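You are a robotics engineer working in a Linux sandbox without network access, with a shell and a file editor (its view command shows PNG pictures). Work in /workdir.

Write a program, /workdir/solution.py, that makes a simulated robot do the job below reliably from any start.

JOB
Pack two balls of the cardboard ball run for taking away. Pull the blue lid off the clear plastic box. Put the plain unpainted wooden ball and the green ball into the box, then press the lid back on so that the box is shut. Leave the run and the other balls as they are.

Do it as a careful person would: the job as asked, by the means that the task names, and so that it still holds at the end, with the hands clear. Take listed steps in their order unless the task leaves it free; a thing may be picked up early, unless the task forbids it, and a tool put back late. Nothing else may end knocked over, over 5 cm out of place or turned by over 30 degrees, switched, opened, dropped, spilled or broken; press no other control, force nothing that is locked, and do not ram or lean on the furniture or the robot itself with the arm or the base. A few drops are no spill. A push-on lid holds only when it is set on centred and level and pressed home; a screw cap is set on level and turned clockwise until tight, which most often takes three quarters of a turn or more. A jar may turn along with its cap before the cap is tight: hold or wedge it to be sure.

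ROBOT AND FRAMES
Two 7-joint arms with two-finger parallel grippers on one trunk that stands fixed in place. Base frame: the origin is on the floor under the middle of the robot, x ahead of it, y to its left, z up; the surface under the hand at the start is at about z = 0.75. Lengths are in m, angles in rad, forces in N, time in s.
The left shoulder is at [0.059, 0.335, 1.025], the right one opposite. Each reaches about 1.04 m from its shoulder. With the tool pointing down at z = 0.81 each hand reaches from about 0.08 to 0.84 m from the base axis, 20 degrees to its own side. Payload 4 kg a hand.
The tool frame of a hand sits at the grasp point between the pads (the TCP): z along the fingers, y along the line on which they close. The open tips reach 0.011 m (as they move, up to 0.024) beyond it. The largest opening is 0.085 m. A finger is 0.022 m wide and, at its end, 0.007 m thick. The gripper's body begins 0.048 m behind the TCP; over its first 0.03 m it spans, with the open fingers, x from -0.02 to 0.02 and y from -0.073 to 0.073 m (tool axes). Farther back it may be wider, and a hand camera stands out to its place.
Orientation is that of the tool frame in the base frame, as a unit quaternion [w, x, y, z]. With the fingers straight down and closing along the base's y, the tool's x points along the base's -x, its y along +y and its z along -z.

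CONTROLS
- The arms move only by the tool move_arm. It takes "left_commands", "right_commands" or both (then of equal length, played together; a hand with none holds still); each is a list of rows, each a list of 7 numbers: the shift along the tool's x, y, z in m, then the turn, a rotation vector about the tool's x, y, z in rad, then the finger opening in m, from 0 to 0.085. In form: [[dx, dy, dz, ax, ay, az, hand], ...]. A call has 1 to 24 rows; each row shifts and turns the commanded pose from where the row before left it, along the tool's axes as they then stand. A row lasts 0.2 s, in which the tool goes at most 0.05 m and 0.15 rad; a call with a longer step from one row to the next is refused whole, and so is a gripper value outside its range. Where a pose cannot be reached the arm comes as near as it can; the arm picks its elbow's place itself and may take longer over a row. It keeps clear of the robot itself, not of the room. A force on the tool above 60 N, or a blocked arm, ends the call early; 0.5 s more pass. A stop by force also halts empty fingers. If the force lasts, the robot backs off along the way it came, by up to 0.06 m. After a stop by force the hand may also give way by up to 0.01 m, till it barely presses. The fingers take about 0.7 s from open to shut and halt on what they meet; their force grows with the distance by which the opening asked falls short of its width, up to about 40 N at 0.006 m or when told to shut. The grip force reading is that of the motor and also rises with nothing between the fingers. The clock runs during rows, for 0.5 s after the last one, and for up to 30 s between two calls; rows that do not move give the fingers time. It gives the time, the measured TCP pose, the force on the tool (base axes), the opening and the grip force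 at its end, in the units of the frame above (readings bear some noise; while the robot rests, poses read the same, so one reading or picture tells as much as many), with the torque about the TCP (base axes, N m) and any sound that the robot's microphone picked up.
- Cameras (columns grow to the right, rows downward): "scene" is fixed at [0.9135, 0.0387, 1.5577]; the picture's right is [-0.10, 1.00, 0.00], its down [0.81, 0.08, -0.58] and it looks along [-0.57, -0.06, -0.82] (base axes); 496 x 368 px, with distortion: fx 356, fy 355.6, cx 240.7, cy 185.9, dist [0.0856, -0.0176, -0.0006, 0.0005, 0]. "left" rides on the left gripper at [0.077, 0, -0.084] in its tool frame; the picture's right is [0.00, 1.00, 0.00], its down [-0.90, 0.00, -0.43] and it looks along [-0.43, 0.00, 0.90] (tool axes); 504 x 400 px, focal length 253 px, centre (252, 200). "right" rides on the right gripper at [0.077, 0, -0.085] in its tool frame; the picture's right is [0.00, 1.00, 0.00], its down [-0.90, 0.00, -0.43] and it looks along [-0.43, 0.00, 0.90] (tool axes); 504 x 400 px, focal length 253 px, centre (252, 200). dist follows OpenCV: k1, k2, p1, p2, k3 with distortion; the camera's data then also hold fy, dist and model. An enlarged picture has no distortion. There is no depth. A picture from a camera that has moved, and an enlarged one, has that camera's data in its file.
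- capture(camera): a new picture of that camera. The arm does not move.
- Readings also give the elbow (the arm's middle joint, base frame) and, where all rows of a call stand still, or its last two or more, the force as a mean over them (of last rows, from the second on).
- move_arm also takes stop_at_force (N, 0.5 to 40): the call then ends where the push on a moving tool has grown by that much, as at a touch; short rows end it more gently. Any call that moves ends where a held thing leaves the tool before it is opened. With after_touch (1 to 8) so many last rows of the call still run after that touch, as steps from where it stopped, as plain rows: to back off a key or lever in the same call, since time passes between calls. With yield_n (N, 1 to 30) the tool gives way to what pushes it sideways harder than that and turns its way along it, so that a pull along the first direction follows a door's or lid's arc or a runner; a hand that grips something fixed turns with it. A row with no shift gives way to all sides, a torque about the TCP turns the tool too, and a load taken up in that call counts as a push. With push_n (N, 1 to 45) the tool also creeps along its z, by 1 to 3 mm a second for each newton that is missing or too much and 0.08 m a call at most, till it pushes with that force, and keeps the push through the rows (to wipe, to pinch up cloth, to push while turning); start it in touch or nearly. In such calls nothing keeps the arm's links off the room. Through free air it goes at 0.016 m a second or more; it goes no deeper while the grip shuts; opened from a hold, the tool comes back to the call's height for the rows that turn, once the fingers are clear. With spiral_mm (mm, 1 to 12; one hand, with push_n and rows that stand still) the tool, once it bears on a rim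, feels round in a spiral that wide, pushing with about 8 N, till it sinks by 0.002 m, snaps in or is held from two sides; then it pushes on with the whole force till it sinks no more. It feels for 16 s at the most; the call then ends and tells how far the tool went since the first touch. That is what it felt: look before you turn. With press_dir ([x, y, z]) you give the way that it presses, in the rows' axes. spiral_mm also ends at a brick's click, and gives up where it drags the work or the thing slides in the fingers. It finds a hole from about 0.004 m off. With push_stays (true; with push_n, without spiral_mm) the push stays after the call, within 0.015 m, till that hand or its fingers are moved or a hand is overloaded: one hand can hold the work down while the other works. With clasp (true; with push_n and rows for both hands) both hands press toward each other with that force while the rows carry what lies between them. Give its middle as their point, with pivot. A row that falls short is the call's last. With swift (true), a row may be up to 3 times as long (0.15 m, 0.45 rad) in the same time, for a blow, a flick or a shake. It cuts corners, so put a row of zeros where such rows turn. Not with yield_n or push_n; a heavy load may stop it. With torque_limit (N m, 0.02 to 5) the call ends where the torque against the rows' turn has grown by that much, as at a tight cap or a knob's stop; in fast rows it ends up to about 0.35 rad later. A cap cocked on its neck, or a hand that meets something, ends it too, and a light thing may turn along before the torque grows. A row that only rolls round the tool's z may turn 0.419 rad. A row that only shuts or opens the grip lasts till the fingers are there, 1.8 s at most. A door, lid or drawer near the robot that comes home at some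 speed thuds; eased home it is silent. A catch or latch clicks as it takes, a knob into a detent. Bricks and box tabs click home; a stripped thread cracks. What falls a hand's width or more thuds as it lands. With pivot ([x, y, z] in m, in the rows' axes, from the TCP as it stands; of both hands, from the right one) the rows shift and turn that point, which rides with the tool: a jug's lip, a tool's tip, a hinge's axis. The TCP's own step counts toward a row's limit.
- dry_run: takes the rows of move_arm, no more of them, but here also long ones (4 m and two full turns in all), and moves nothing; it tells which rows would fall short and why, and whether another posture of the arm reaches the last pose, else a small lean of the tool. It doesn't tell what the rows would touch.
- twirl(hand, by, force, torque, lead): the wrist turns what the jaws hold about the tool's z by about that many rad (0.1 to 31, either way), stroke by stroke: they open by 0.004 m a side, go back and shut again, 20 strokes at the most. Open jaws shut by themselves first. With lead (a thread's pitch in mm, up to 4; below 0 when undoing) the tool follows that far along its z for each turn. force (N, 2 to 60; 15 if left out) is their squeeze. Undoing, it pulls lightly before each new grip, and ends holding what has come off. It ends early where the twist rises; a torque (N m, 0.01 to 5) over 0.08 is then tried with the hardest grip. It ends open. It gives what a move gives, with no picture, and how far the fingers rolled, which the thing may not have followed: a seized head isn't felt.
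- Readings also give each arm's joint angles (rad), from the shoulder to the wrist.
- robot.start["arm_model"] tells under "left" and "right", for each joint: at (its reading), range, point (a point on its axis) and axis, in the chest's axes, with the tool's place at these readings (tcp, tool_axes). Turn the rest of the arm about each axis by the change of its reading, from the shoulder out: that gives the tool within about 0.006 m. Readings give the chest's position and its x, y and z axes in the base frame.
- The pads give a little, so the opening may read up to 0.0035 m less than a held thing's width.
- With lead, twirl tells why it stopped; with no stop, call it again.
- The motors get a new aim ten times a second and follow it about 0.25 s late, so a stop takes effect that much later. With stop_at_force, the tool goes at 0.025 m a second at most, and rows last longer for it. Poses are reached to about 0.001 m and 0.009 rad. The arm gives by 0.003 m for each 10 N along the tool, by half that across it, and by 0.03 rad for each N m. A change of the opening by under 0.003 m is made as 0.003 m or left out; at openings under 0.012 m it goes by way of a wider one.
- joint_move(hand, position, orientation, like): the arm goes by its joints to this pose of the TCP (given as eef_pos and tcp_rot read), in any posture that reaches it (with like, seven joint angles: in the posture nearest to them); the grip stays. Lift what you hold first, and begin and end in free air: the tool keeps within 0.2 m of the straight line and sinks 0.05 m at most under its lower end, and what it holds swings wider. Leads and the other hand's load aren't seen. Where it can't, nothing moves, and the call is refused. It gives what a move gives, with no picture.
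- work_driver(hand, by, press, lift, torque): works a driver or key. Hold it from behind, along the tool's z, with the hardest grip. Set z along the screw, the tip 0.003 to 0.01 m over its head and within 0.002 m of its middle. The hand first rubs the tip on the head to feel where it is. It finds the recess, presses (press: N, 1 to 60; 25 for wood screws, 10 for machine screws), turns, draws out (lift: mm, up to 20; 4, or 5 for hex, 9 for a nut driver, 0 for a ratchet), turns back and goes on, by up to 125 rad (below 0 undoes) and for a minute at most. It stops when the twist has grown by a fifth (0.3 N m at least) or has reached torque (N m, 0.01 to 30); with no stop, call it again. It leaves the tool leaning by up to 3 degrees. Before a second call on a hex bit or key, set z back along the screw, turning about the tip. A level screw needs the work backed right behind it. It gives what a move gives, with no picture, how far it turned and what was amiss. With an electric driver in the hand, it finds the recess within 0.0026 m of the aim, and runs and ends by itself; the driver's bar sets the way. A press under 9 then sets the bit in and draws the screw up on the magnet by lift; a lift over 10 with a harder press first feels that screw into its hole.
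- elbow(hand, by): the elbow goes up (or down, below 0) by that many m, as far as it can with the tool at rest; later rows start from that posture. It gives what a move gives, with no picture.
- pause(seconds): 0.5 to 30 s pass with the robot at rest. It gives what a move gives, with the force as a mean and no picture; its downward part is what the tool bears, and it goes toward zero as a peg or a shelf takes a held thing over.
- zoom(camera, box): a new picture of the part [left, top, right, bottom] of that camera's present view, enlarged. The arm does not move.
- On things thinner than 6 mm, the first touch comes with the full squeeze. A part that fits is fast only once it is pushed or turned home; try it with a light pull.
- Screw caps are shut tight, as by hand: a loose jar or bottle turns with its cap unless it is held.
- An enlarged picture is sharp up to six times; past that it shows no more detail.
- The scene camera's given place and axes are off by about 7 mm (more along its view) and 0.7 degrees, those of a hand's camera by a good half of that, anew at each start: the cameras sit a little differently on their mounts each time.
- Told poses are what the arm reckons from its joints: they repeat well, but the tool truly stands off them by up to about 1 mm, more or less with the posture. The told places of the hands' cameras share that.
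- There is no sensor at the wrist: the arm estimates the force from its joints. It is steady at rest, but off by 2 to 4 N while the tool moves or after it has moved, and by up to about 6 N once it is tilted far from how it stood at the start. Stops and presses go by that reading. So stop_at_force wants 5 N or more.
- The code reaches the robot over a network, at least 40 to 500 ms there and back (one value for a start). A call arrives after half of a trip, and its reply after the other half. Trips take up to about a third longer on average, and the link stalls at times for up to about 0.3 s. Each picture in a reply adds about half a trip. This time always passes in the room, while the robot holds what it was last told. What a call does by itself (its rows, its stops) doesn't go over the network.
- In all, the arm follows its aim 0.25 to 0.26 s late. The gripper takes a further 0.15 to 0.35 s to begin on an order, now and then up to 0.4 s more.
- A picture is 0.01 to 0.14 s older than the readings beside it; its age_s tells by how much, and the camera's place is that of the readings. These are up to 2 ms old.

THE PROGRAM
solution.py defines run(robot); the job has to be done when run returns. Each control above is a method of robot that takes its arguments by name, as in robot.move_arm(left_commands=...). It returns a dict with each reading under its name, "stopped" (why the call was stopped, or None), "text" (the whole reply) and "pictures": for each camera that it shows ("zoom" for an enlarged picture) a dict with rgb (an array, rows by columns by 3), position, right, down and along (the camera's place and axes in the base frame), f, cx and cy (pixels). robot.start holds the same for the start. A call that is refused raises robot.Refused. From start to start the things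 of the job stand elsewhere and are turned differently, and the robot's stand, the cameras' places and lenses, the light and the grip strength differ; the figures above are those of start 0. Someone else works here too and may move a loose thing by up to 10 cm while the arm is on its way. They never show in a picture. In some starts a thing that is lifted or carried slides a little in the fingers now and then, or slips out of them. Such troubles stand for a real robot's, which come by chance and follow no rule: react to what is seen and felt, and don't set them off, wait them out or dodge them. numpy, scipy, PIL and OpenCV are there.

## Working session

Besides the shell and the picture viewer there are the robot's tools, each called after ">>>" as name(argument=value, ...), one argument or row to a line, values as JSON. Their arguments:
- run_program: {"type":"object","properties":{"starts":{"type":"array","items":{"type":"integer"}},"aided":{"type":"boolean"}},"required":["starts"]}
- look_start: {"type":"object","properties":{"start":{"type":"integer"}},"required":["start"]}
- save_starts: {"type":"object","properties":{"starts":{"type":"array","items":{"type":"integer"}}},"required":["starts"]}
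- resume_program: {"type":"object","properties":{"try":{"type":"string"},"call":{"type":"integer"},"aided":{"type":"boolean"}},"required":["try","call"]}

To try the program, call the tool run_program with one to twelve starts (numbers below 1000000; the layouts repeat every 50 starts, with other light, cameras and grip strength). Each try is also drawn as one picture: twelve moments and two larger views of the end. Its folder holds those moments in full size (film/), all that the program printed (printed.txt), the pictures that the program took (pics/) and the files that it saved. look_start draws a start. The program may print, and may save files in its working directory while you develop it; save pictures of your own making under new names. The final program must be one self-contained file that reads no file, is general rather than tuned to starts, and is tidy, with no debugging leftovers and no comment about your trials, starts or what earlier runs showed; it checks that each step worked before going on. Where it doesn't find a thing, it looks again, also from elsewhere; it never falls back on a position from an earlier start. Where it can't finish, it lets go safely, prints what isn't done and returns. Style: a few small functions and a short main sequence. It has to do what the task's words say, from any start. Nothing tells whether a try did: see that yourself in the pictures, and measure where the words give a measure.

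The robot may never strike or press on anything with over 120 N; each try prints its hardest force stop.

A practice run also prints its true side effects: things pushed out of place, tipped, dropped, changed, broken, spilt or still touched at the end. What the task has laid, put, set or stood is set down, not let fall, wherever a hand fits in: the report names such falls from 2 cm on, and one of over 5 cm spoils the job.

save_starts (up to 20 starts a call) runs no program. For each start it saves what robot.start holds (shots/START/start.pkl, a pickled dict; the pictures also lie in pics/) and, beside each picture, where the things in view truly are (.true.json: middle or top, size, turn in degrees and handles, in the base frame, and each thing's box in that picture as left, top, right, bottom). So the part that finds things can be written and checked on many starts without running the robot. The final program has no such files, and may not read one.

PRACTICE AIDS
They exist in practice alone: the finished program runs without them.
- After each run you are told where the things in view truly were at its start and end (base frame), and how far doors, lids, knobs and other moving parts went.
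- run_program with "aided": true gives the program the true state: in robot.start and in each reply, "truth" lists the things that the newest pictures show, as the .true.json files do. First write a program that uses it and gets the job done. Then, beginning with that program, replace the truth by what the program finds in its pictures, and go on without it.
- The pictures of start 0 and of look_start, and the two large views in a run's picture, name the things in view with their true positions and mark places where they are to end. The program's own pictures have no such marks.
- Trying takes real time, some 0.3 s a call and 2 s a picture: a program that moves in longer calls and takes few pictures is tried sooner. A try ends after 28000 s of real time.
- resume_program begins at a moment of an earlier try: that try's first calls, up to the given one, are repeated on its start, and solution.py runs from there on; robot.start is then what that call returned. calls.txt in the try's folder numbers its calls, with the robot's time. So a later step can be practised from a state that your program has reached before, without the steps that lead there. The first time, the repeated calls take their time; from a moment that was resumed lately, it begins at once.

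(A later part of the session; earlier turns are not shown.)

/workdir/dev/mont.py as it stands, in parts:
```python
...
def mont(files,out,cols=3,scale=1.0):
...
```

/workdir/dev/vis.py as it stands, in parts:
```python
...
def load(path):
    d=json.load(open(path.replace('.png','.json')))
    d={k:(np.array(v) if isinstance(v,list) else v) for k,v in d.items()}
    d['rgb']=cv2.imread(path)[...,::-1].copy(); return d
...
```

```bash
cd /workdir; ls; ls parts dev runs; cat parts/a_head.py parts/b_lid.py
```

```text
dev
parts
pics
runs
shots
solution.py
start0
view
dev:
e1.py
e10.py
e2.py
e3.py
e4.py
e5.py
e6.py
e7.py
e8.py
e9.py
lib.py
mont.py
shape.py
short.sh
tools_summ.py
trace.py
vis.py

parts:
a_head.py
b_lid.py
d_hand.py

runs:
003_start0
004_start0
005_start0
006_start0
007_start0
008_start0
009_start0
010_start0
011_start1
012_start21
013_start21
014_start13
014_start14
014_start2
014_start23
014_start5
014_start8
"""Pack the wooden and the green ball into the clear box and shut it.

The right hand holds the box by one end. The left hand pinches the lid's rim,
pulls it off, lays it aside, puts the balls in, and presses the lid back on.
"""
from dataclasses import dataclass

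import cv2
import numpy as np
from scipy.ndimage import gaussian_filter1d, map_coordinates
from scipy.optimize import least_squares
from scipy.spatial.transform import Rotation

# Sizes of the things, in m. A lid pose is [x, y, z of the rim's top, roll, pitch, yaw].
TABLE = 0.75
BALL = 0.0095
LID_HALF = np.array([0.0848, 0.0489])
LID_CORNER, LID_HEIGHT, LID_BEVEL = 0.0295, 0.0167, 0.004
RIM_WIDTH, RIM_HEIGHT = 0.012, 0.004
SHUT_TOP = TABLE + 0.0677
LYING_TOP = TABLE + 0.0265  # on the table the lid stands on its two end flaps
BOX_WIDTH, BOX_FLOOR = 0.0775, TABLE + 0.002
TIP = 0.024  # how far the nearly shut fingertips reach beyond the TCP
WIDE = 0.085
LEFT_SHOULDER = np.array([0.059, 0.335, 1.025])
WRIST_REACH, HAND_LENGTH = 0.705, 0.31
UP = np.array([0.0, 0.0, 1.0])


class Trouble(Exception):
    """A step could not be done."""


# ---------------------------------------------------------------- geometry

def wrap(angle, period=2 * np.pi):
    return (angle + period / 2) % period - period / 2


def pointing_down(camera_side):
    """Tool axes with the fingers down and the camera toward that bearing."""
    c, s = np.cos(camera_side), np.sin(camera_side)
    return np.array([[c, s, 0], [s, -c, 0], [0, 0, -1]])


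def bearing(vector):
    return np.arctan2(vector[1], vector[0])


def reaching(position, camera_side):
    """Left tool axes at that position: fingers down, leaning outward only as far as reach demands."""
    across = np.cross(position - LEFT_SHOULDER, UP)
    for lean in np.radians(np.arange(0, 45)):
        turn = Rotation.from_rotvec(lean * across / np.linalg.norm(across)).as_matrix()
        if np.linalg.norm(position + HAND_LENGTH * turn[:, 2] - LEFT_SHOULDER) < WRIST_REACH:
            break
    return turn @ pointing_down(camera_side)


def lid_axes(pose):
    return Rotation.from_euler("xyz", pose[3:]).as_matrix()


def on_lid(pose, points):
    """Base coordinates of points given along, across and above the lid."""
    return np.asarray(points, float) @ lid_axes(pose).T + pose[:3]


def at_height(point, z):
    return np.array([point[0], point[1], z])


@dataclass
class View:
    """A picture with its pinhole camera."""
    rgb: np.ndarray
    position: np.ndarray
    axes: np.ndarray
    f: float
    centre: np.ndarray

    @classmethod
    def of(cls, picture):
        rgb, f = np.ascontiguousarray(picture["rgb"]), float(picture["f"])
        cx, cy = picture["cx"], picture["cy"]
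        if picture.get("dist") is not None:
            lens = np.array([[f, 0, cx], [0, picture.get("fy", f), cy], [0, 0, 1]])
            ideal = np.array([[f, 0, cx], [0, f, cy], [0, 0, 1]])
            rgb = cv2.undistort(rgb, lens, np.array(picture["dist"], float), None, ideal)
        axes = np.column_stack([picture[k] for k in ("right", "down", "along")])
        return cls(rgb.astype(np.float32), np.array(picture["position"], float), axes, f,
                   np.array([cx, cy]) - 0.5)

    def remounted(self, error):
        """The view with its camera shifted and turned by six numbers in its own axes."""
        return View(self.rgb, self.position + self.axes @ error[:3],
                    self.axes @ Rotation.from_rotvec(error[3:]).as_matrix(), self.f, self.centre)

    def project(self, points):
        local = (np.asarray(points) - self.position) @ self.axes
        return local[..., :2] / np.maximum(local[..., 2:], 1e-3) * self.f + self.centre

    def rays(self, pixels):
        flat = (np.asarray(pixels, float) - self.centre) / self.f
        rays = np.concatenate([flat, np.ones_like(flat[..., :1])], -1) @ self.axes.T
        return rays / np.linalg.norm(rays, axis=-1, keepdims=True)

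    def on_plane(self, pixels, z):
        rays = self.rays(pixels)
        return self.position + rays * (z - self.position[2]) / np.minimum(rays[..., 2:], -1e-3)


def sample(image, pixels):
    """Values of a one-channel image at fractional pixels; NaN outside it."""
    return map_coordinates(image, [pixels[..., 1], pixels[..., 0]], order=1, cval=np.nan)


# ---------------------------------------------------------------- seeing the lid

def lid_shape():
    """Points on the lid's skirt and bevel, whose hull is its outline from any side."""
    levels = [(0.0, -LID_HEIGHT)] + [(LID_BEVEL * (1 - np.cos(a)), LID_BEVEL * (np.sin(a) - 1))
                                     for a in np.linspace(0, np.pi / 2, 4)]
    points = []
    for inset, z in levels:
        for k, signs in enumerate([(1, 1), (-1, 1), (-1, -1), (1, -1)]):
            for a in np.linspace(k, k + 1, 7) * np.pi / 2:
                arc = (LID_CORNER - inset) * np.array([np.cos(a), np.sin(a)])
                points.append([*((LID_HALF - LID_CORNER) * signs + arc), z])
    return np.array(points)


LID_SHAPE = lid_shape()
OUTLINE_SAMPLES = 160


def lid_edges(view, pose, reach):
    """Points of the lid's outline, the blue edge found within reach (px) of each, and its normal."""
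    pixels = view.project(on_lid(pose, LID_SHAPE))
    hull = cv2.convexHull(pixels.astype(np.float32), returnPoints=False)[:, 0]
    sides = pixels[np.roll(hull, -1)] - pixels[hull]
    lengths = np.linalg.norm(sides, axis=1) + 1e-9
    ends = np.cumsum(lengths)
    along = np.linspace(0, ends[-1], OUTLINE_SAMPLES, endpoint=False)
    k = np.searchsorted(ends, along, side="right")
    share = (1 - (ends[k] - along) / lengths[k])[:, None]
    points = LID_SHAPE[hull[k]] * (1 - share) + LID_SHAPE[np.roll(hull, -1)[k]] * share
    normals = sides[k][:, ::-1] * [1, -1] / lengths[k][:, None]
    guess = view.project(on_lid(pose, points))

    steps = np.arange(-reach - 4, reach + 4.1, 0.5)
    blue = sample(view.rgb[..., 2] - view.rgb[..., 0], guess[:, None] + normals[:, None] * steps[:, None])
    slope = -gaussian_filter1d(np.nan_to_num(blue), 2, axis=1, order=1)
    i, j = np.arange(len(guess)), np.argmax(slope[:, 8:-8], axis=1) + 8
    before, peak, after = slope[i, j - 1], slope[i, j], slope[i, j + 1]
    offset = steps[j] + 0.25 * np.clip((after - before) / (2 * peak - before - after + 1e-9), -2, 2)
    flap = (np.abs(points[:, 1]) < 0.033) & (np.abs(points[:, 0]) > 0.08) & (points[:, 2] < -0.008)
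    good = (blue[i, j - 8] > 5) & (blue[i, j + 8] < -15) & (peak > 3) & ~flap
    return points[good], (guess + normals * offset[:, None])[good], normals[good]


def fit_lid(views, pose, freedom, mount_freedom=1e-7):
    """Fit the lid's outline to the views, with a shared camera mount error if that is left free.

    The freedoms are the expected sizes of the corrections. Gives the pose, the mount
    error and the share of the outline that the worst view bears out.
    """
    spread = np.r_[freedom, np.broadcast_to(mount_freedom, 6)]
    start, x = np.r_[pose, np.zeros(6)], np.zeros(12)

    def misses(x, edges):
        state = start + x * spread
        return [((view.remounted(state[6:]).project(on_lid(state[:6], points)) - found) * normals).sum(1)
                for view, (points, found, normals) in zip(views, edges)]

    for reach in (24, 12, 6, 3):
        state = start + x * spread
        edges = [lid_edges(view.remounted(state[6:]), state[:6], reach) for view in views]
        x = least_squares(lambda x: np.concatenate(misses(x, edges) + [x]), x,
                          loss="soft_l1", f_scale=0.7, max_nfev=20).x
    state = start + x * spread
    support = min(np.sum(np.abs(miss) < 1.5) for miss in misses(x, edges)) / OUTLINE_SAMPLES
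    return state[:6], state[6:], support


LYING = np.array([0.02, 0.02, 1e-7, 1e-7, 1e-7, 0.2])
LOOSE = np.array([0.01, 0.01, 0.01, 0.1, 0.1, 0.1])
MOUNT = np.array([0.003, 0.003, 0.003, 0.005, 0.005, 0.005])


def spot_lid(view, top):
    """Rough pose of a level lid with its top at that height, or None."""
    red, green, blue = np.moveaxis(view.rgb, -1, 0)
    mask = ((blue > 1.25 * red + 8) & (blue > green + 8)).astype(np.uint8)
    mask = cv2.morphologyEx(mask, cv2.MORPH_CLOSE, np.ones((5, 5), np.uint8))
    contours, _ = cv2.findContours(mask, cv2.RETR_EXTERNAL, cv2.CHAIN_APPROX_SIMPLE)
    for contour in sorted(contours, key=cv2.contourArea, reverse=True)[:4]:
        outline = view.on_plane(contour[:, 0], top - 0.006)[:, :2]
        centre, size, angle = cv2.minAreaRect(outline.astype(np.float32))
        if 0.13 < max(size) < 0.22 and 0.07 < min(size) < 0.135:
            yaw = np.radians(angle) + (np.pi / 2 if size[1] > size[0] else 0)
            return np.array([*centre, top, 0, 0, yaw % np.pi])
    return None
```

```bash
cd /workdir; cat parts/d_hand.py dev/trace.py dev/e9.py; cat dev/mont.py dev/short.sh
```

```text
# ---------------------------------------------------------------- the hands

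class Hand:
    """One arm with its gripper and camera. Both hands share the latest readings."""

    def __init__(self, robot, side, readings):
        self.robot, self.side, self.readings = robot, side, readings
        self.opening = WIDE
        self.mount = np.zeros(6)
        self.sounds = ""

    @property
    def position(self):
        return np.array(self.readings[self.side + "_eef_pos"], float)

    @property
    def axes(self):
        return Rotation.from_quat(np.roll(self.readings[self.side + "_tcp_rot"], -1)).as_matrix()

    @property
    def width(self):
        return self.readings[self.side + "_grip_width"]

    def take(self, reply):
        """Note a reply's readings and sounds; tell whether the call was stopped."""
        self.readings.update({k: v for k, v in reply.items() if k.startswith(("left_", "right_"))})
        self.sounds += " ".join(line for line in reply["text"].splitlines() if line.startswith("heard"))
        return bool(reply["stopped"])

    def play(self, rows, **options):
        for first in range(0, len(rows), 24):
            commands = [[*map(float, row), float(self.opening)] for row in rows[first:first + 24]]
            if self.take(self.robot.move_arm(**{self.side + "_commands": commands}, **options)):
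                return True
        return False

    def rows_to(self, position, axes, step):
        """Equal rows along the straight line from the present pose."""
        shift, now = position - self.position, self.axes
        turn = Rotation.from_matrix(now.T @ axes).as_rotvec()
        count = int(max(np.linalg.norm(shift) / step, np.linalg.norm(turn) / 0.12)) + 1
        return [np.r_[shift @ now @ Rotation.from_rotvec(turn * k / count).as_matrix(), turn] / count
                for k in range(count)]

    def move(self, position, axes=None, step=0.035, within=0.003):
        """Go to a pose through free air, correcting until it is reached."""
        axes = self.axes if axes is None else axes
        for _ in range(4):
            stopped = self.play(self.rows_to(position, axes, step))
            miss = np.linalg.norm(position - self.position)
            turn = Rotation.from_matrix(self.axes.T @ axes).magnitude()
            if miss < within and turn < 8 * within:
                return
            if stopped and miss > 0.01:
                break
        if miss > 0.01 or turn > 0.08:
            raise Trouble(f"the {self.side} hand did not get to {np.round(position, 3)}")

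    def feel(self, position, axes=None, force=6, step=0.003):
        """Go slowly to a pose; tell whether the hand touched something on the way."""
        return self.play(self.rows_to(position, self.axes if axes is None else axes, step), stop_at_force=force)

    def rise(self, z, step=0.02):
        if self.position[2] < z - 0.003:
            self.move(at_height(self.position, z), step=step, within=0.005)

    def jaws(self, opening):
        self.opening = opening
        self.play([np.zeros(6)])

    def rest(self):
        self.take(self.robot.pause(seconds=0.5))

    def look(self):
        self.rest()
        reply = self.robot.capture(camera=self.side)
        return View.of(reply["pictures"][self.side]).remounted(self.mount)

    def look_closer(self, pixel, half):
        """An enlarged view of the part of the present picture around a pixel."""
        size = np.array(self.robot.start["pictures"][self.side]["rgb"].shape[1::-1])
        half = np.round(half * size / size[1])
        corner = np.clip(np.round(pixel) - half, 0, size - 2 * half)
        reply = self.robot.zoom(camera=self.side, box=[int(v) for v in (*corner, *(corner + 2 * half))])
        return View.of(reply["pictures"]["zoom"]).remounted(self.mount)


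# ---- development tracing
import json as _json, os as _os
class Traced:
    def __init__(s, robot):
        s._r = robot; s.start = robot.start; s.Refused = robot.Refused; s.truth = {}; s.n = 0
        s._note(robot.start)
    def _note(s, r):
        for t in r.get('truth') or []:
            if t['name'] in ('stock box', 'lid', 'green ball', 'wooden ball'):
                old = s.truth.get(t['name'])
                if old is None or np.abs(np.subtract(old['centre'], t['centre'])).max() > 0.0015 or old['tilt'] != t['tilt'] and 'ball' not in t['name']:
                    print('      TRUE', t['name'], t['centre'], t['yaw'], t['tilt'])
                s.truth[t['name']] = t
    def __getattr__(s, name):
        f = getattr(s._r, name)
        def call(**kw):
            r = f(**kw); s.n += 1
            if name in ('move_arm', 'joint_move'):
                h = 'left' if 'left_commands' in kw or kw.get('hand') == 'left' else 'right'
                opt = {k: v for k, v in kw.items() if not k.endswith('commands')}
                extra = [l for l in r['text'].splitlines() if not l.startswith(('left', 'right', 'chest', 'time_s', 'stopped in'))]
                print(f"  #{s.n} t={r['time_s']:.1f} {h[0]} {np.round(r[h+'_eef_pos'],4).tolist()} F={np.round(r[h+'_ft_force']).astype(int).tolist()} w={r[h+'_grip_width']:.4f} {opt or ''} {(r['stopped'] or '')[11:90]} {extra or ''}")
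            if name in ('capture', 'zoom'):
                s._note(r)
                for k, p in r['pictures'].items():
                    print(f"  #{s.n} PIC {kw['camera']} {k}")
                    _os.makedirs('data', exist_ok=True)
                    np.savez_compressed(f'data/{s.n:03d}_{kw["camera"]}_{k}.npz', truth=_json.dumps([t for t in r.get('truth') or [] if 'key' not in t['name']]), **{a: b for a, b in p.items() if b is not None})
            return r
        return call
def hold_pose(lid, back=0.0, up=0.0):
    th=np.radians(20)
    axes=pointing_down(lid[5])@Rotation.from_rotvec([0,np.pi/2-th,0]).as_matrix()
    return at_height(on_lid(lid,[-0.052-back,0,0]),TABLE+0.022+up),axes
def calibrate(hand,poses,lid):
    views=[]
    for p,R in poses:
        hand.move(p,R); views.append(hand.look())
    l=spot_lid(views[-1],SHUT_TOP)
    l,m,sup=fit_lid(views,l if l is not None else lid,LYING,MOUNT)
    print('CAL',hand.side,np.round(l,4),np.round(m*1000,1),sup)
    if sup>0.4: hand.mount=m
    return l
def pinch(left,lid):
    R=pointing_down(lid[5]+np.pi)
    p=on_lid(lid,[0.003,LID_HALF[1]-RIM_WIDTH/2,TIP-RIM_HEIGHT])
    left.opening=0.028
    left.move(p+0.012*UP,R,within=0.001)
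    left.feel(p-0.006*UP,R)
    z=left.position[2]+0.0012
    for k in range(3):
        left.play([np.array([0,0,left.position[2]-z,0,0,0])])
        if abs(left.position[2]-z)<0.0004: break
    left.jaws(0.016); left.jaws(0)
    if left.width<0.008: raise Trouble('no rim')
    return left.position,R
def run(robot):
    try: job(robot)
    except Trouble as e: print('TROUBLE',e)
def job(robot):
    robot=Traced(robot); T=robot.truth
    rd=dict(robot.start); left,right=Hand(robot,'left',rd),Hand(robot,'right',rd)
    for c in ('right','left','scene'):
        v=View.of(robot.start['pictures'][c]); lid=spot_lid(v,SHUT_TOP); print(c,lid)
        if lid is not None: break
    lid=fit_lid([v],lid,LYING)[0]
    left.move(np.array([0.45,0.25,1.05]))
    lid=calibrate(right,[(on_lid(lid,[0,-0.02,0.13]),pointing_down(lid[5]+np.pi/2)),(on_lid(lid,[-0.03,0,0.13]),pointing_down(lid[5])),hold_pose(lid,0.09,0.07)],lid)
    right.move(*hold_pose(lid,0.065,0.005))
    v=right.look(); lid,_,sup=fit_lid([v],spot_lid(v,SHUT_TOP) if spot_lid(v,SHUT_TOP) is not None else lid,LYING); print('LID',np.round(lid,4),sup)
    right.move(*hold_pose(lid,0.055),within=0.001)
    right.feel(*hold_pose(lid),force=8,step=0.005)
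    right.jaws(0.06)
    ref,_,sup=fit_lid([right.look()],lid,LOOSE); print('REF',np.round(ref,4),sup)
    D=pointing_down(np.pi)
    q=on_lid(lid,[0.12,-0.17,0.17]); left.move(q,reaching(q,np.pi)); left.look()
    lid=calibrate(left,[(on_lid(lid,[0.02,-0.02,0.13]),pointing_down(lid[5]+np.pi/2)),(on_lid(lid,[0.03,0.043,0.13]),pointing_down(lid[5]+np.pi))],lid)
    p0,R=pinch(left,lid)
    left.move(p0+0.028*UP,R,step=0.004)
    print('LIFTED',np.round(fit_lid([right.look()],ref+[0,0,0.028,0,0,0],LOOSE)[0]-ref,4))
    left.look()
    park=lid.copy(); park[:3]=on_lid(lid,[0.04,0.125,0]); park[2]=LYING_TOP
    q=p0+park[:3]-lid[:3]
    left.move(at_height(q,p0[2]+0.028),R,step=0.02)
    left.move(q+0.01*UP,R,step=0.02)
    left.feel(q-0.005*UP,R)
    left.jaws(0.028); left.rise(0.92); left.look(); right.look()
    left.move(on_lid(lid,[0.03,-0.02,0.13]),D); left.look()
    for name,spot in (('wooden ball',0.028),('green ball',-0.012)):
        left.opening=0.034
        for h in (0.17,0.07):
            b=np.array(T[name]['centre']); side=bearing(LEFT_SHOULDER-b) if name[0]=='w' or b[0]>0.6 else np.pi
            G=reaching(b+0.03*UP,side)
            q=b-(h+0.016)*G[:,2]
            left.move(q,reaching(q,side)); v=left.look()
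        left.look_closer(v.project(np.array(T[name]['centre'])),40)
        b=np.array(T[name]['centre']); print('TILT',np.degrees(np.arccos(-G[2,2])),b)
        left.move(b-0.04*G[:,2],G,within=0.001)
        if left.feel(b-0.012*G[:,2],G):
            print('CORNER',left.position+G@[0.011,0,0.0232]); left.move(left.position+0.0015*UP,G)
        print('BALL in tool',(b-left.position)@G)
        left.jaws(0.0)
        q=left.position-0.075*G[:,2]; left.move(q,reaching(q,side),step=0.02); left.look()
        left.move(at_height(on_lid(lid,[spot,0,0]),0.87),D,step=0.025); left.look()
        left.move(at_height(left.position,0.795),D,step=0.02)
        left.feel(at_height(left.position,0.77),D)
        left.jaws(0.028); left.rise(0.87); v=left.look(); right.look()
    left.move(on_lid(park,[0.02,0.043,0.14]),R)
    v=left.look(); l2=spot_lid(v,park[2]); l2,_,sup=fit_lid([v],l2,LOOSE); print('PARKED',np.round(l2,4),sup)
    l2[3:5]=0
    p1,R1=pinch(left,l2)
    left.rise(p0[2]+0.028)
    left.move(p0+0.028*UP,R,step=0.02)
    if left.width<0.008: raise Trouble('lost')
    left.move(p0+0.014*UP,R,within=0.001)
    for k in range(3):
        now,_,sup=fit_lid([right.look()],ref+[0,0,0.014,0,0,0],LOOSE); d=now-ref
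        print('HOVER',np.round(d*1000,1),sup)
        if np.abs(d[:2]).max()<0.0005 and abs(d[5])<0.006: break
        turn=Rotation.from_matrix(lid_axes(ref)@lid_axes(now).T).as_matrix()
        left.play(left.rows_to(ref[:3]+0.014*UP+turn@(left.position-now[:3]),turn@left.axes,0.01))
    left.feel(left.position-0.018*UP,step=0.002)
    print('SET',np.round((fit_lid([right.look()],ref+[0,0,left.position[2]-p0[2],0,0,0],LOOSE)[0]-ref)*1000,1),left.position[2]-p0[2])
    if left.position[2]-p0[2]>0.004:
        left.play([np.zeros(6)]*3,push_n=10,spiral_mm=3); print('SPIRAL',left.position[2]-p0[2])
    left.jaws(0.026); left.rise(0.862)
    print('FREE',np.round((fit_lid([right.look()],ref,LOOSE)[0]-ref)*1000,1))
    left.opening=0
    left.move(on_lid(lid,[0.003,0,0.032]),R)
    left.feel(on_lid(lid,[0.003,0,0.015]),R,step=0.002)
    left.play([np.zeros(6)]*10,push_n=25)
    left.rise(0.9)
    print('SHUT',np.round((fit_lid([right.look()],ref,LOOSE)[0]-ref)*1000,1),left.sounds)
    right.jaws(WIDE); right.move(*hold_pose(lid,0.08),step=0.015); right.rise(0.9); right.look()
import sys,cv2,numpy as np
def mont(files,out,cols=3,scale=1.0):
    ims=[]
    for f in files:
        im=cv2.imread(f) if isinstance(f,str) else f
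        im=cv2.resize(im,None,fx=scale,fy=scale,interpolation=cv2.INTER_AREA if scale<1 else cv2.INTER_CUBIC)
        if isinstance(f,str): cv2.putText(im,f[-32:],(4,14),0,0.45,(0,255,255),1)
        ims.append(im)
    h=max(i.shape[0] for i in ims); w=max(i.shape[1] for i in ims)
    rows=(len(ims)+cols-1)//cols
    M=np.zeros((rows*h,cols*w,3),np.uint8)
    for k,i in enumerate(ims): M[k//cols*h:k//cols*h+i.shape[0],k%cols*w:k%cols*w+i.shape[1]]=i
    cv2.imwrite(out,M)
if __name__=='__main__':
    mont(sys.argv[4:],sys.argv[1],int(sys.argv[2]),float(sys.argv[3]))
#!/bin/bash
d=${1:-$(ls -d runs/* | tail -1)}
sed -E 's/want=(None|\[[^]]*\]) //; s/T=\[[^]]*\] //; s/stop=stopped in (row [0-9]+)[^[]*/STOP \1/; s/stop= //' $d/printed.txt | cut -c1-${2:-150}
```

```bash
cd /workdir; ls runs/014_start5/data runs/014_start5/pics | head -80; cat dev/lib.py dev/vis.py | head -80; python3 - <<'E'
import json
t=json.load(open('shots/5/pics/000_scene.true.json')) if __import__('os').path.exists('shots/5/pics/000_scene.true.json') else None
print(t if t is None else [x for x in (t if isinstance(t,list) else t.get('things',t)) if 'key' not in x['name']])
E
ls shots/5 shots/5/pics
```

```text
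runs/014_start5/data:
004_right_right.npz
007_right_right.npz
010_right_right.npz
013_right_right.npz
018_right_right.npz
021_left_left.npz
024_left_left.npz
027_left_left.npz
038_right_right.npz
040_left_left.npz
047_left_left.npz
049_right_right.npz
052_left_left.npz
055_left_left.npz
058_left_left.npz
059_left_zoom.npz
066_left_left.npz
069_left_left.npz
075_left_left.npz
077_right_right.npz
080_left_left.npz
083_left_left.npz
084_left_zoom.npz
091_left_left.npz
094_left_left.npz
100_left_left.npz
102_right_right.npz
105_left_left.npz
115_right_right.npz
118_right_right.npz
121_right_right.npz
125_right_right.npz
132_right_right.npz
137_right_right.npz

runs/014_start5/pics:
000_left.json
000_left.png
000_right.json
000_right.png
000_scene.json
000_scene.png
004_right.json
004_right.png
008_right.json
008_right.png
012_right.json
012_right.png
016_right.json
016_right.png
022_right.json
022_right.png
026_left.json
026_left.png
029_left.json
029_left.png
033_left.json
033_left.png
046_right.json
046_right.png
048_left.json
048_left.png
057_left.json
057_left.png
059_right.json
059_right.png
063_left.json
063_left.png
067_left.json
067_left.png
070_left.json
070_left.png
071_zoom.json
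071_zoom.png
080_left.json
080_left.png
084_left.json
084_left.png
091_left.json
import numpy as np, cv2
from scipy.spatial.transform import Rotation as Rot, Slerp

def rot_of(q):
    return Rot.from_quat([q[1], q[2], q[3], q[0]]).as_matrix()
def quat_of(R):
    x,y,z,w=Rot.from_matrix(R).as_quat(); return [float(w),float(x),float(y),float(z)]
def unit(v):
    v=np.asarray(v,float); return v/np.linalg.norm(v)
def frame(z,x):
    z=unit(z); x=unit(np.asarray(x,float)-np.dot(x,z)*z); return np.column_stack([x,np.cross(z,x),z])
DOWN=frame([0,0,-1],[-1,0,0])
def yawed(a): return Rot.from_euler('z',a).as_matrix()@DOWN

class Bot:
    def __init__(s,robot):
        s.r=robot; s.last=robot.start
        s.grip={h:min(0.085,robot.start[h+'_grip_width']) for h in('left','right')}
    def pose(s,h): return np.array(s.last[h+'_eef_pos']),rot_of(s.last[h+'_tcp_rot'])
    def rows(s,h,p,R,grip,step,turn,frm=None):
        p0,R0=frm or s.pose(h)
        if R is None: R=R0
        rv=Rot.from_matrix(R0.T@R).as_rotvec()
        n=int(max(1,np.ceil(np.linalg.norm(p-p0)/step),np.ceil(np.linalg.norm(rv)/turn)))
        out=[]; Rk=R0
        for k in range(n):
            out.append([*map(float,Rk.T@(p-p0)/n),*map(float,rv/n),float(grip)])
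            Rk=Rk@Rot.from_rotvec(rv/n).as_matrix()
        return out
    def send(s,h,rows,**kw):
        for i in range(0,len(rows),24):
            s.last=s.r.move_arm(**{h+'_commands':rows[i:i+24]},**kw)
            if s.last['stopped']: break
        return s.last
    def go(s,h,p,R=None,grip=None,step=0.04,turn=0.13,**kw):
        if grip is not None: s.grip[h]=grip
        r=s.send(h,s.rows(h,np.array(p,float),R,s.grip[h],step,turn),**kw)
        s.show(h,'go',p); return r
    def jaws(s,h,g):
        s.grip[h]=g; r=s.send(h,[[0,0,0,0,0,0,g]]); s.show(h,'jaws'); return r
    def jm(s,h,p,R,**kw):
        s.last=s.r.joint_move(hand=h,position=list(map(float,p)),orientation=quat_of(R),**kw); s.show(h,'jm',p); return s.last
    def show(s,h,tag,p=None):
        l=s.last
        print(f"t={l['time_s']:.1f} {h} {tag} want={None if p is None else np.round(p,4)} pos={np.round(l[h+'_eef_pos'],4)} F={np.round(l[h+'_ft_force'],1)} T={np.round(l[h+'_ft_torque'],2)} w={l[h+'_grip_width']:.4f} gf={l[h+'_grip_force']:.1f} stop={(l['stopped'] or '')[:70]}", [x for x in l['text'].split('\n') if 'sound' in x.lower() or 'hear' in x.lower()])
def proj(pic,P):
    d=np.asarray(P,float)-pic['position']
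    z=d@pic['along']
    return np.stack([pic['cx']+pic['f']*(d@pic['right'])/z, pic['cy']+pic['f']*(d@pic['down'])/z],-1)
def zoom_at(b,cam,pic,P,half):
    u,v=proj(pic,P); H,W=pic['rgb'].shape[:2]
    l=int(np.clip(u-half,0,W-2*half)); hv=int(half*0.8); t=int(np.clip(v-hv,0,H-2*hv))
    return b.r.zoom(camera=cam,box=[l,t,l+2*half,t+2*hv])['pictures']['zoom']
def truth(r,name):
    for t in r.get('truth',[]):
        if t['name']==name: return t
def tell(b,P=(0.45,-0.1,0.8),half=70,names=('stock box','lid','green ball','wooden ball')):
    sc=b.r.start['pictures'].get('scene')
    if sc is None:
        sc=b.r.capture(camera='scene')['pictures']['scene']; b.r.start['pictures']['scene']=sc
    u,v=proj(sc,P); H,W=sc['rgb'].shape[:2]
    l=int(np.clip(u-half,0,W-2*half)); hv=int(half*0.75); t=int(np.clip(v-hv,0,H-2*hv))
    r=b.r.zoom(camera='scene',box=[l,t,l+2*half,t+2*hv])
    print('    TRUTH',[(t['name'],t['centre'],t['yaw'],t['tilt']) for t in r.get('truth',[]) if t['name'] in names])
import json, numpy as np, cv2
from scipy.spatial.transform import Rotation as Rot
from scipy.optimize import least_squares
from scipy.ndimage import map_coordinates, gaussian_filter1d
def load(path):
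    d=json.load(open(path.replace('.png','.json')))
    d={k:(np.array(v) if isinstance(v,list) else v) for k,v in d.items()}
    d['rgb']=cv2.imread(path)[...,::-1].copy(); return d
def project(pic,P,mount=np.zeros(6)):
    R=np.column_stack([pic['right'],pic['down'],pic['along']])
    c=(P-(pic['position']+R@mount[:3]))@(R@Rot.from_rotvec(mount[3:]).as_matrix())
    return c[...,:2]/c[...,2:]*pic['f']+[pic['cx'],pic['cy']]
def ring(hl,hw,r,z,n=7):
    out=[]
    for k,(sx,sy) in enumerate([(1,1),(-1,1),(-1,-1),(1,-1)]):
        a=np.linspace(0,np.pi/2,n)+k*np.pi/2
[{'name': 'stock box', 'centre': [0.45, -0.15, 0.78], 'size': [0.162, 0.09, 0.061], 'yaw': -90.0, 'tilt': 0, 'foot_top_z': [0.75, 0.811], 'box': [170, 236, 246, 271]}, {'name': 'wooden ball', 'centre': [0.724, -0.043, 0.778], 'size': [0.019, 0.019, 0.019], 'yaw': -90.0, 'tilt': 61, 'foot_top_z': [0.762, 0.794], 'box': [335, 317, 347, 330]}, {'name': 'green ball', 'centre': [0.55, -0.028, 0.759], 'size': [0.019, 0.019, 0.019], 'yaw': -47.0, 'tilt': 0, 'foot_top_z': [0.75, 0.769], 'box': [283, 252, 292, 262]}, {'name': 'lid', 'centre': [0.45, -0.15, 0.809], 'size': [0.17, 0.098, 0.017], 'yaw': -90.0, 'tilt': 0, 'foot_top_z': [0.801, 0.818], 'box': [159, 201, 252, 259]}]
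shots/5:
pics
start.pkl

shots/5/pics:
000_left.json
000_left.png
000_left.true.json
000_right.json
000_right.png
000_right.true.json
000_scene.json
000_scene.png
000_scene.true.json
```

View /workdir/start0/pics/000_scene.png

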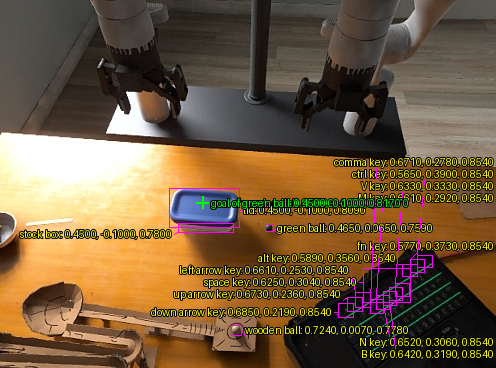

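```bash
cd /workdir; mkdir -p view; cat > dev/npz.py <<'E'
import numpy as np, json, cv2, sys, glob
sys.path.insert(0,'/workdir/dev')
from mont import mont
def load(f):
    d=np.load(f,allow_pickle=True); p={k:d[k] for k in d.files}
    p['truth']={t['name']:t for t in json.loads(str(p['truth']))} if 'truth' in p else {}
    return p
def bgr(f):
    im=load(f)['rgb'][...,::-1].copy(); cv2.putText(im,f[-34:],(4,14),0,0.45,(0,255,255),1); return im
if __name__=='__main__':
    mont([bgr(f) for f in sys.argv[4:]],sys.argv[1],int(sys.argv[2]),float(sys.argv[3]))
E
D=runs/014_start5/data; python3 dev/npz.py view/a.png 3 1 $D/021* $D/052* $D/055* $D/058* $D/059* $D/066* $D/069* $D/075* $D/077*
python3 dev/npz.py view/b.png 3 1 $D/080* $D/083* $D/084* $D/091* $D/094* $D/100* $D/102* $D/105* $D/137*
```

```text
(no output)
```

View /workdir/view/a.png

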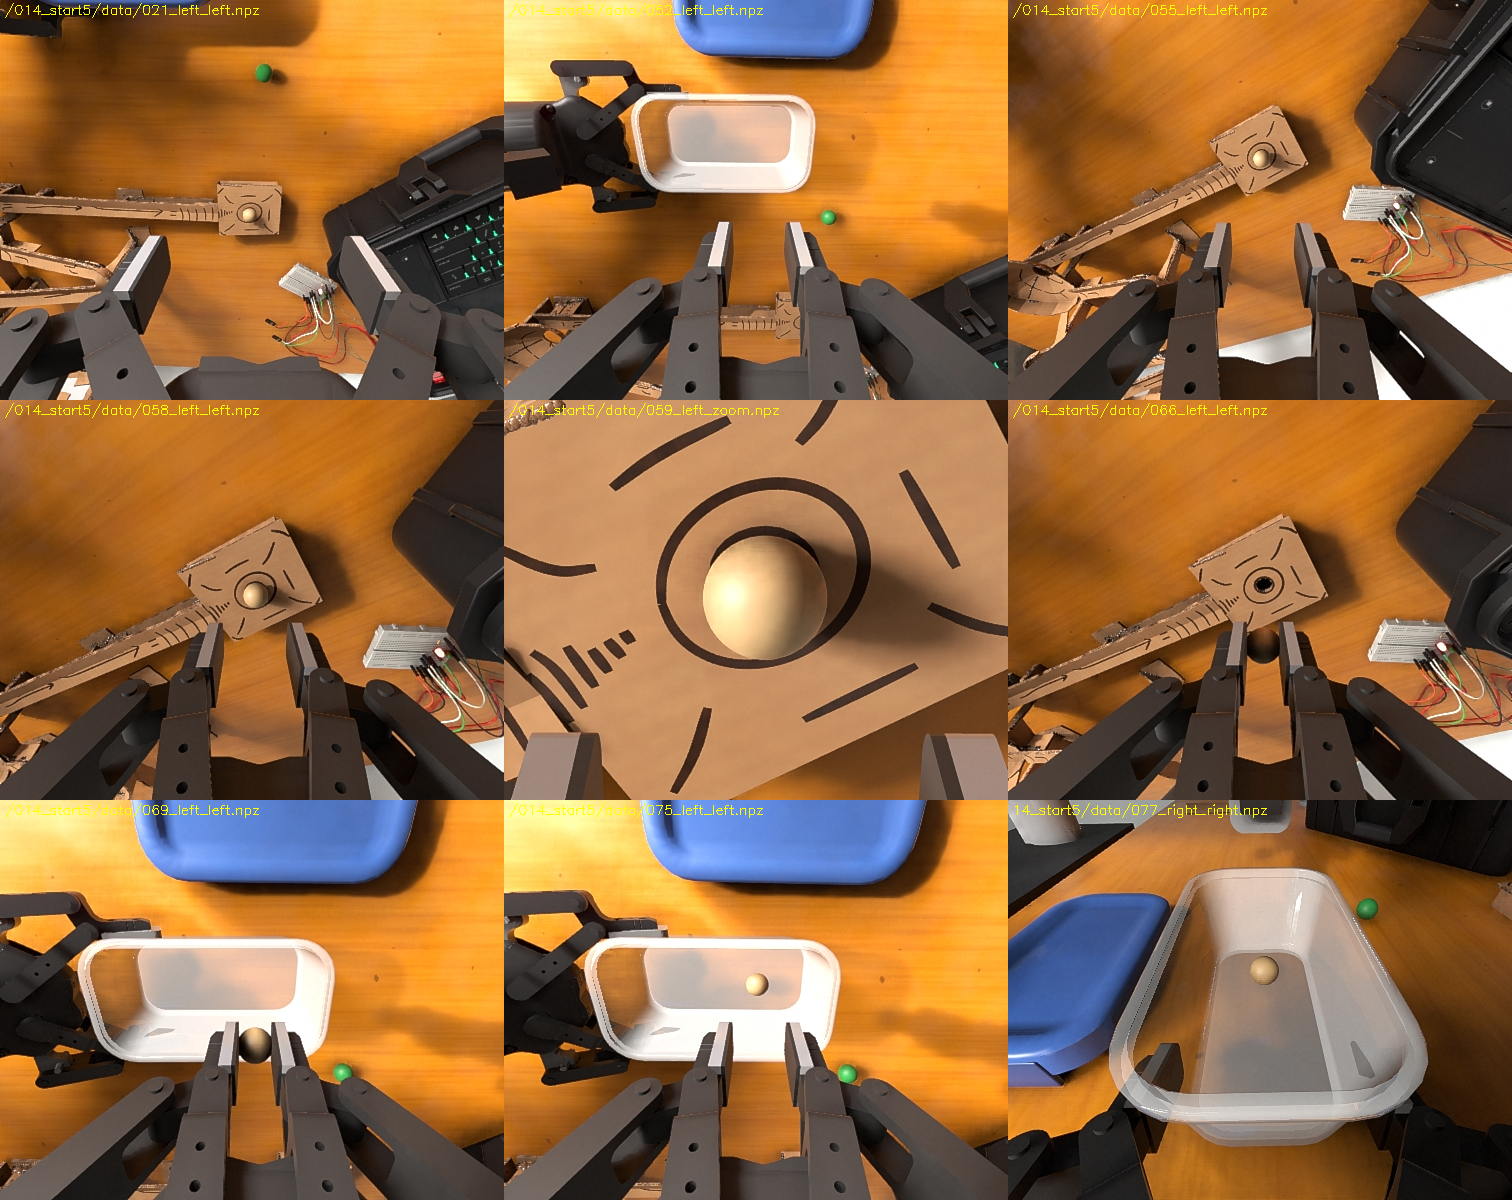

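View /workdir/view/b.png

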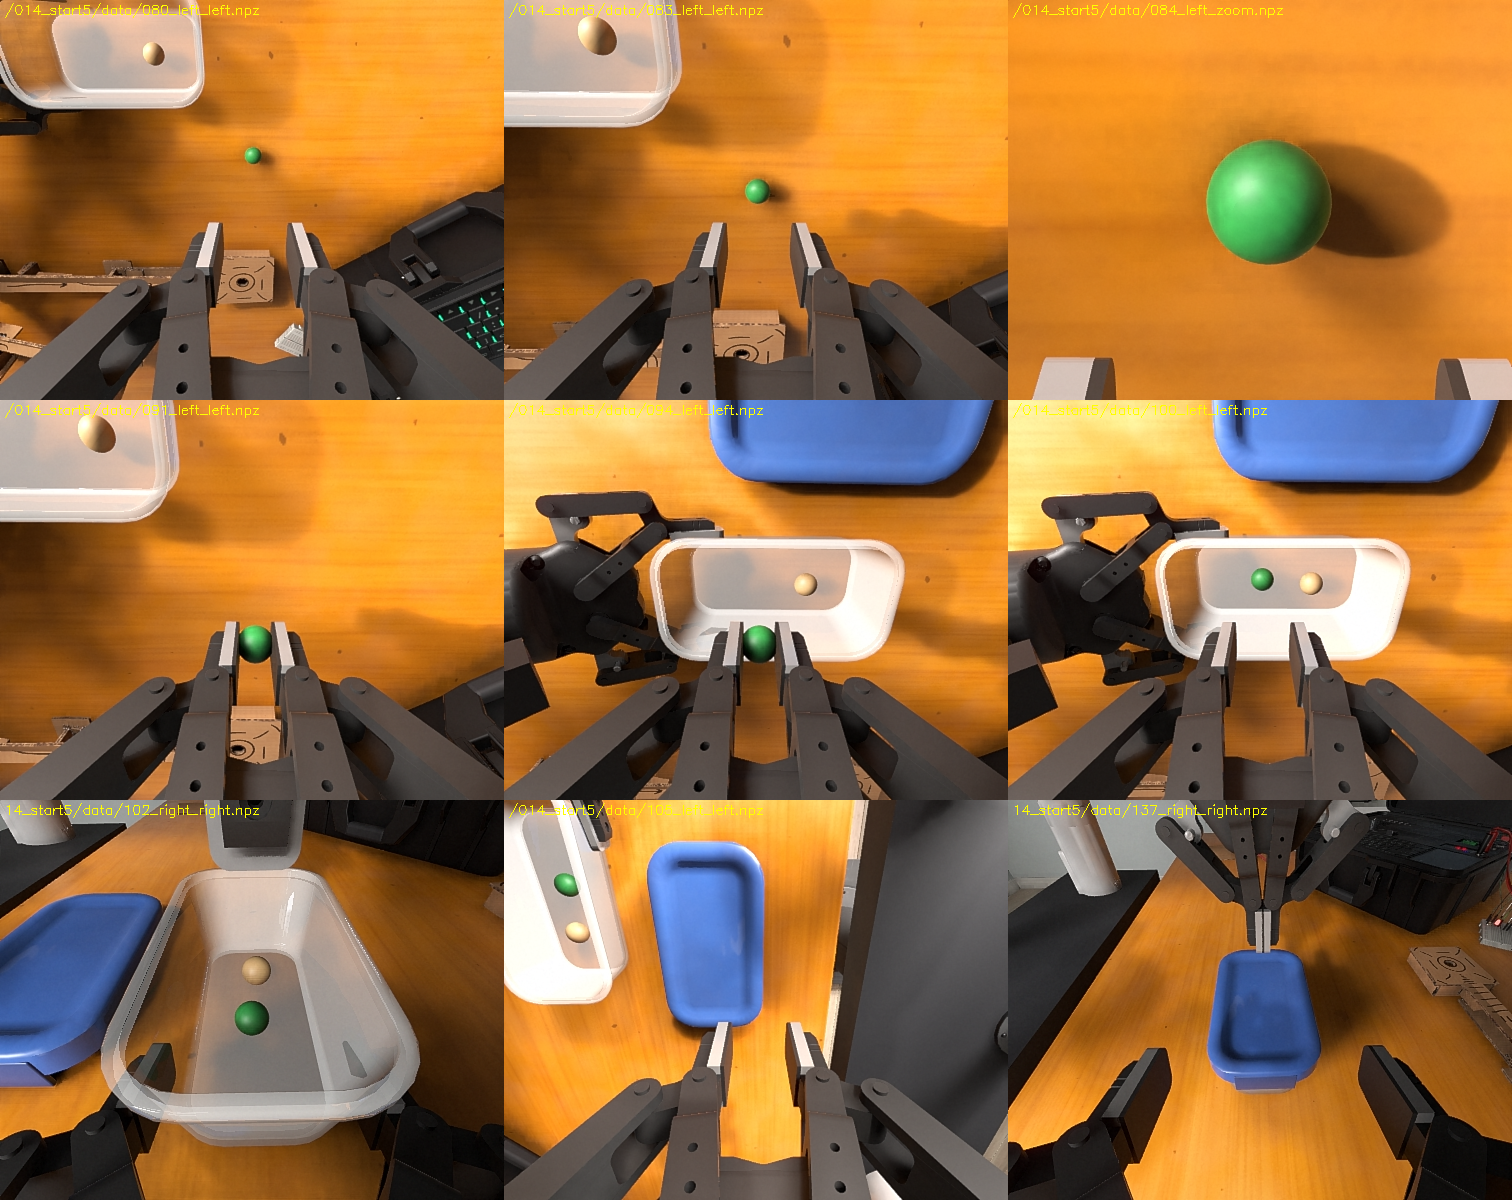

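```bash
cd /workdir; F=""; for r in 011_start1 012_start21 014_start2 014_start8 014_start14 014_start23; do D=runs/$r/data; a=$(ls $D/*left_left* | head -1); z=$(ls $D/*zoom* | head -1); F="$F $a $z"; done; python3 dev/npz.py view/a.png 4 0.8 $F
```

```text
ls: cannot access 'runs/011_start1/data/*zoom*': No such file or directory
```

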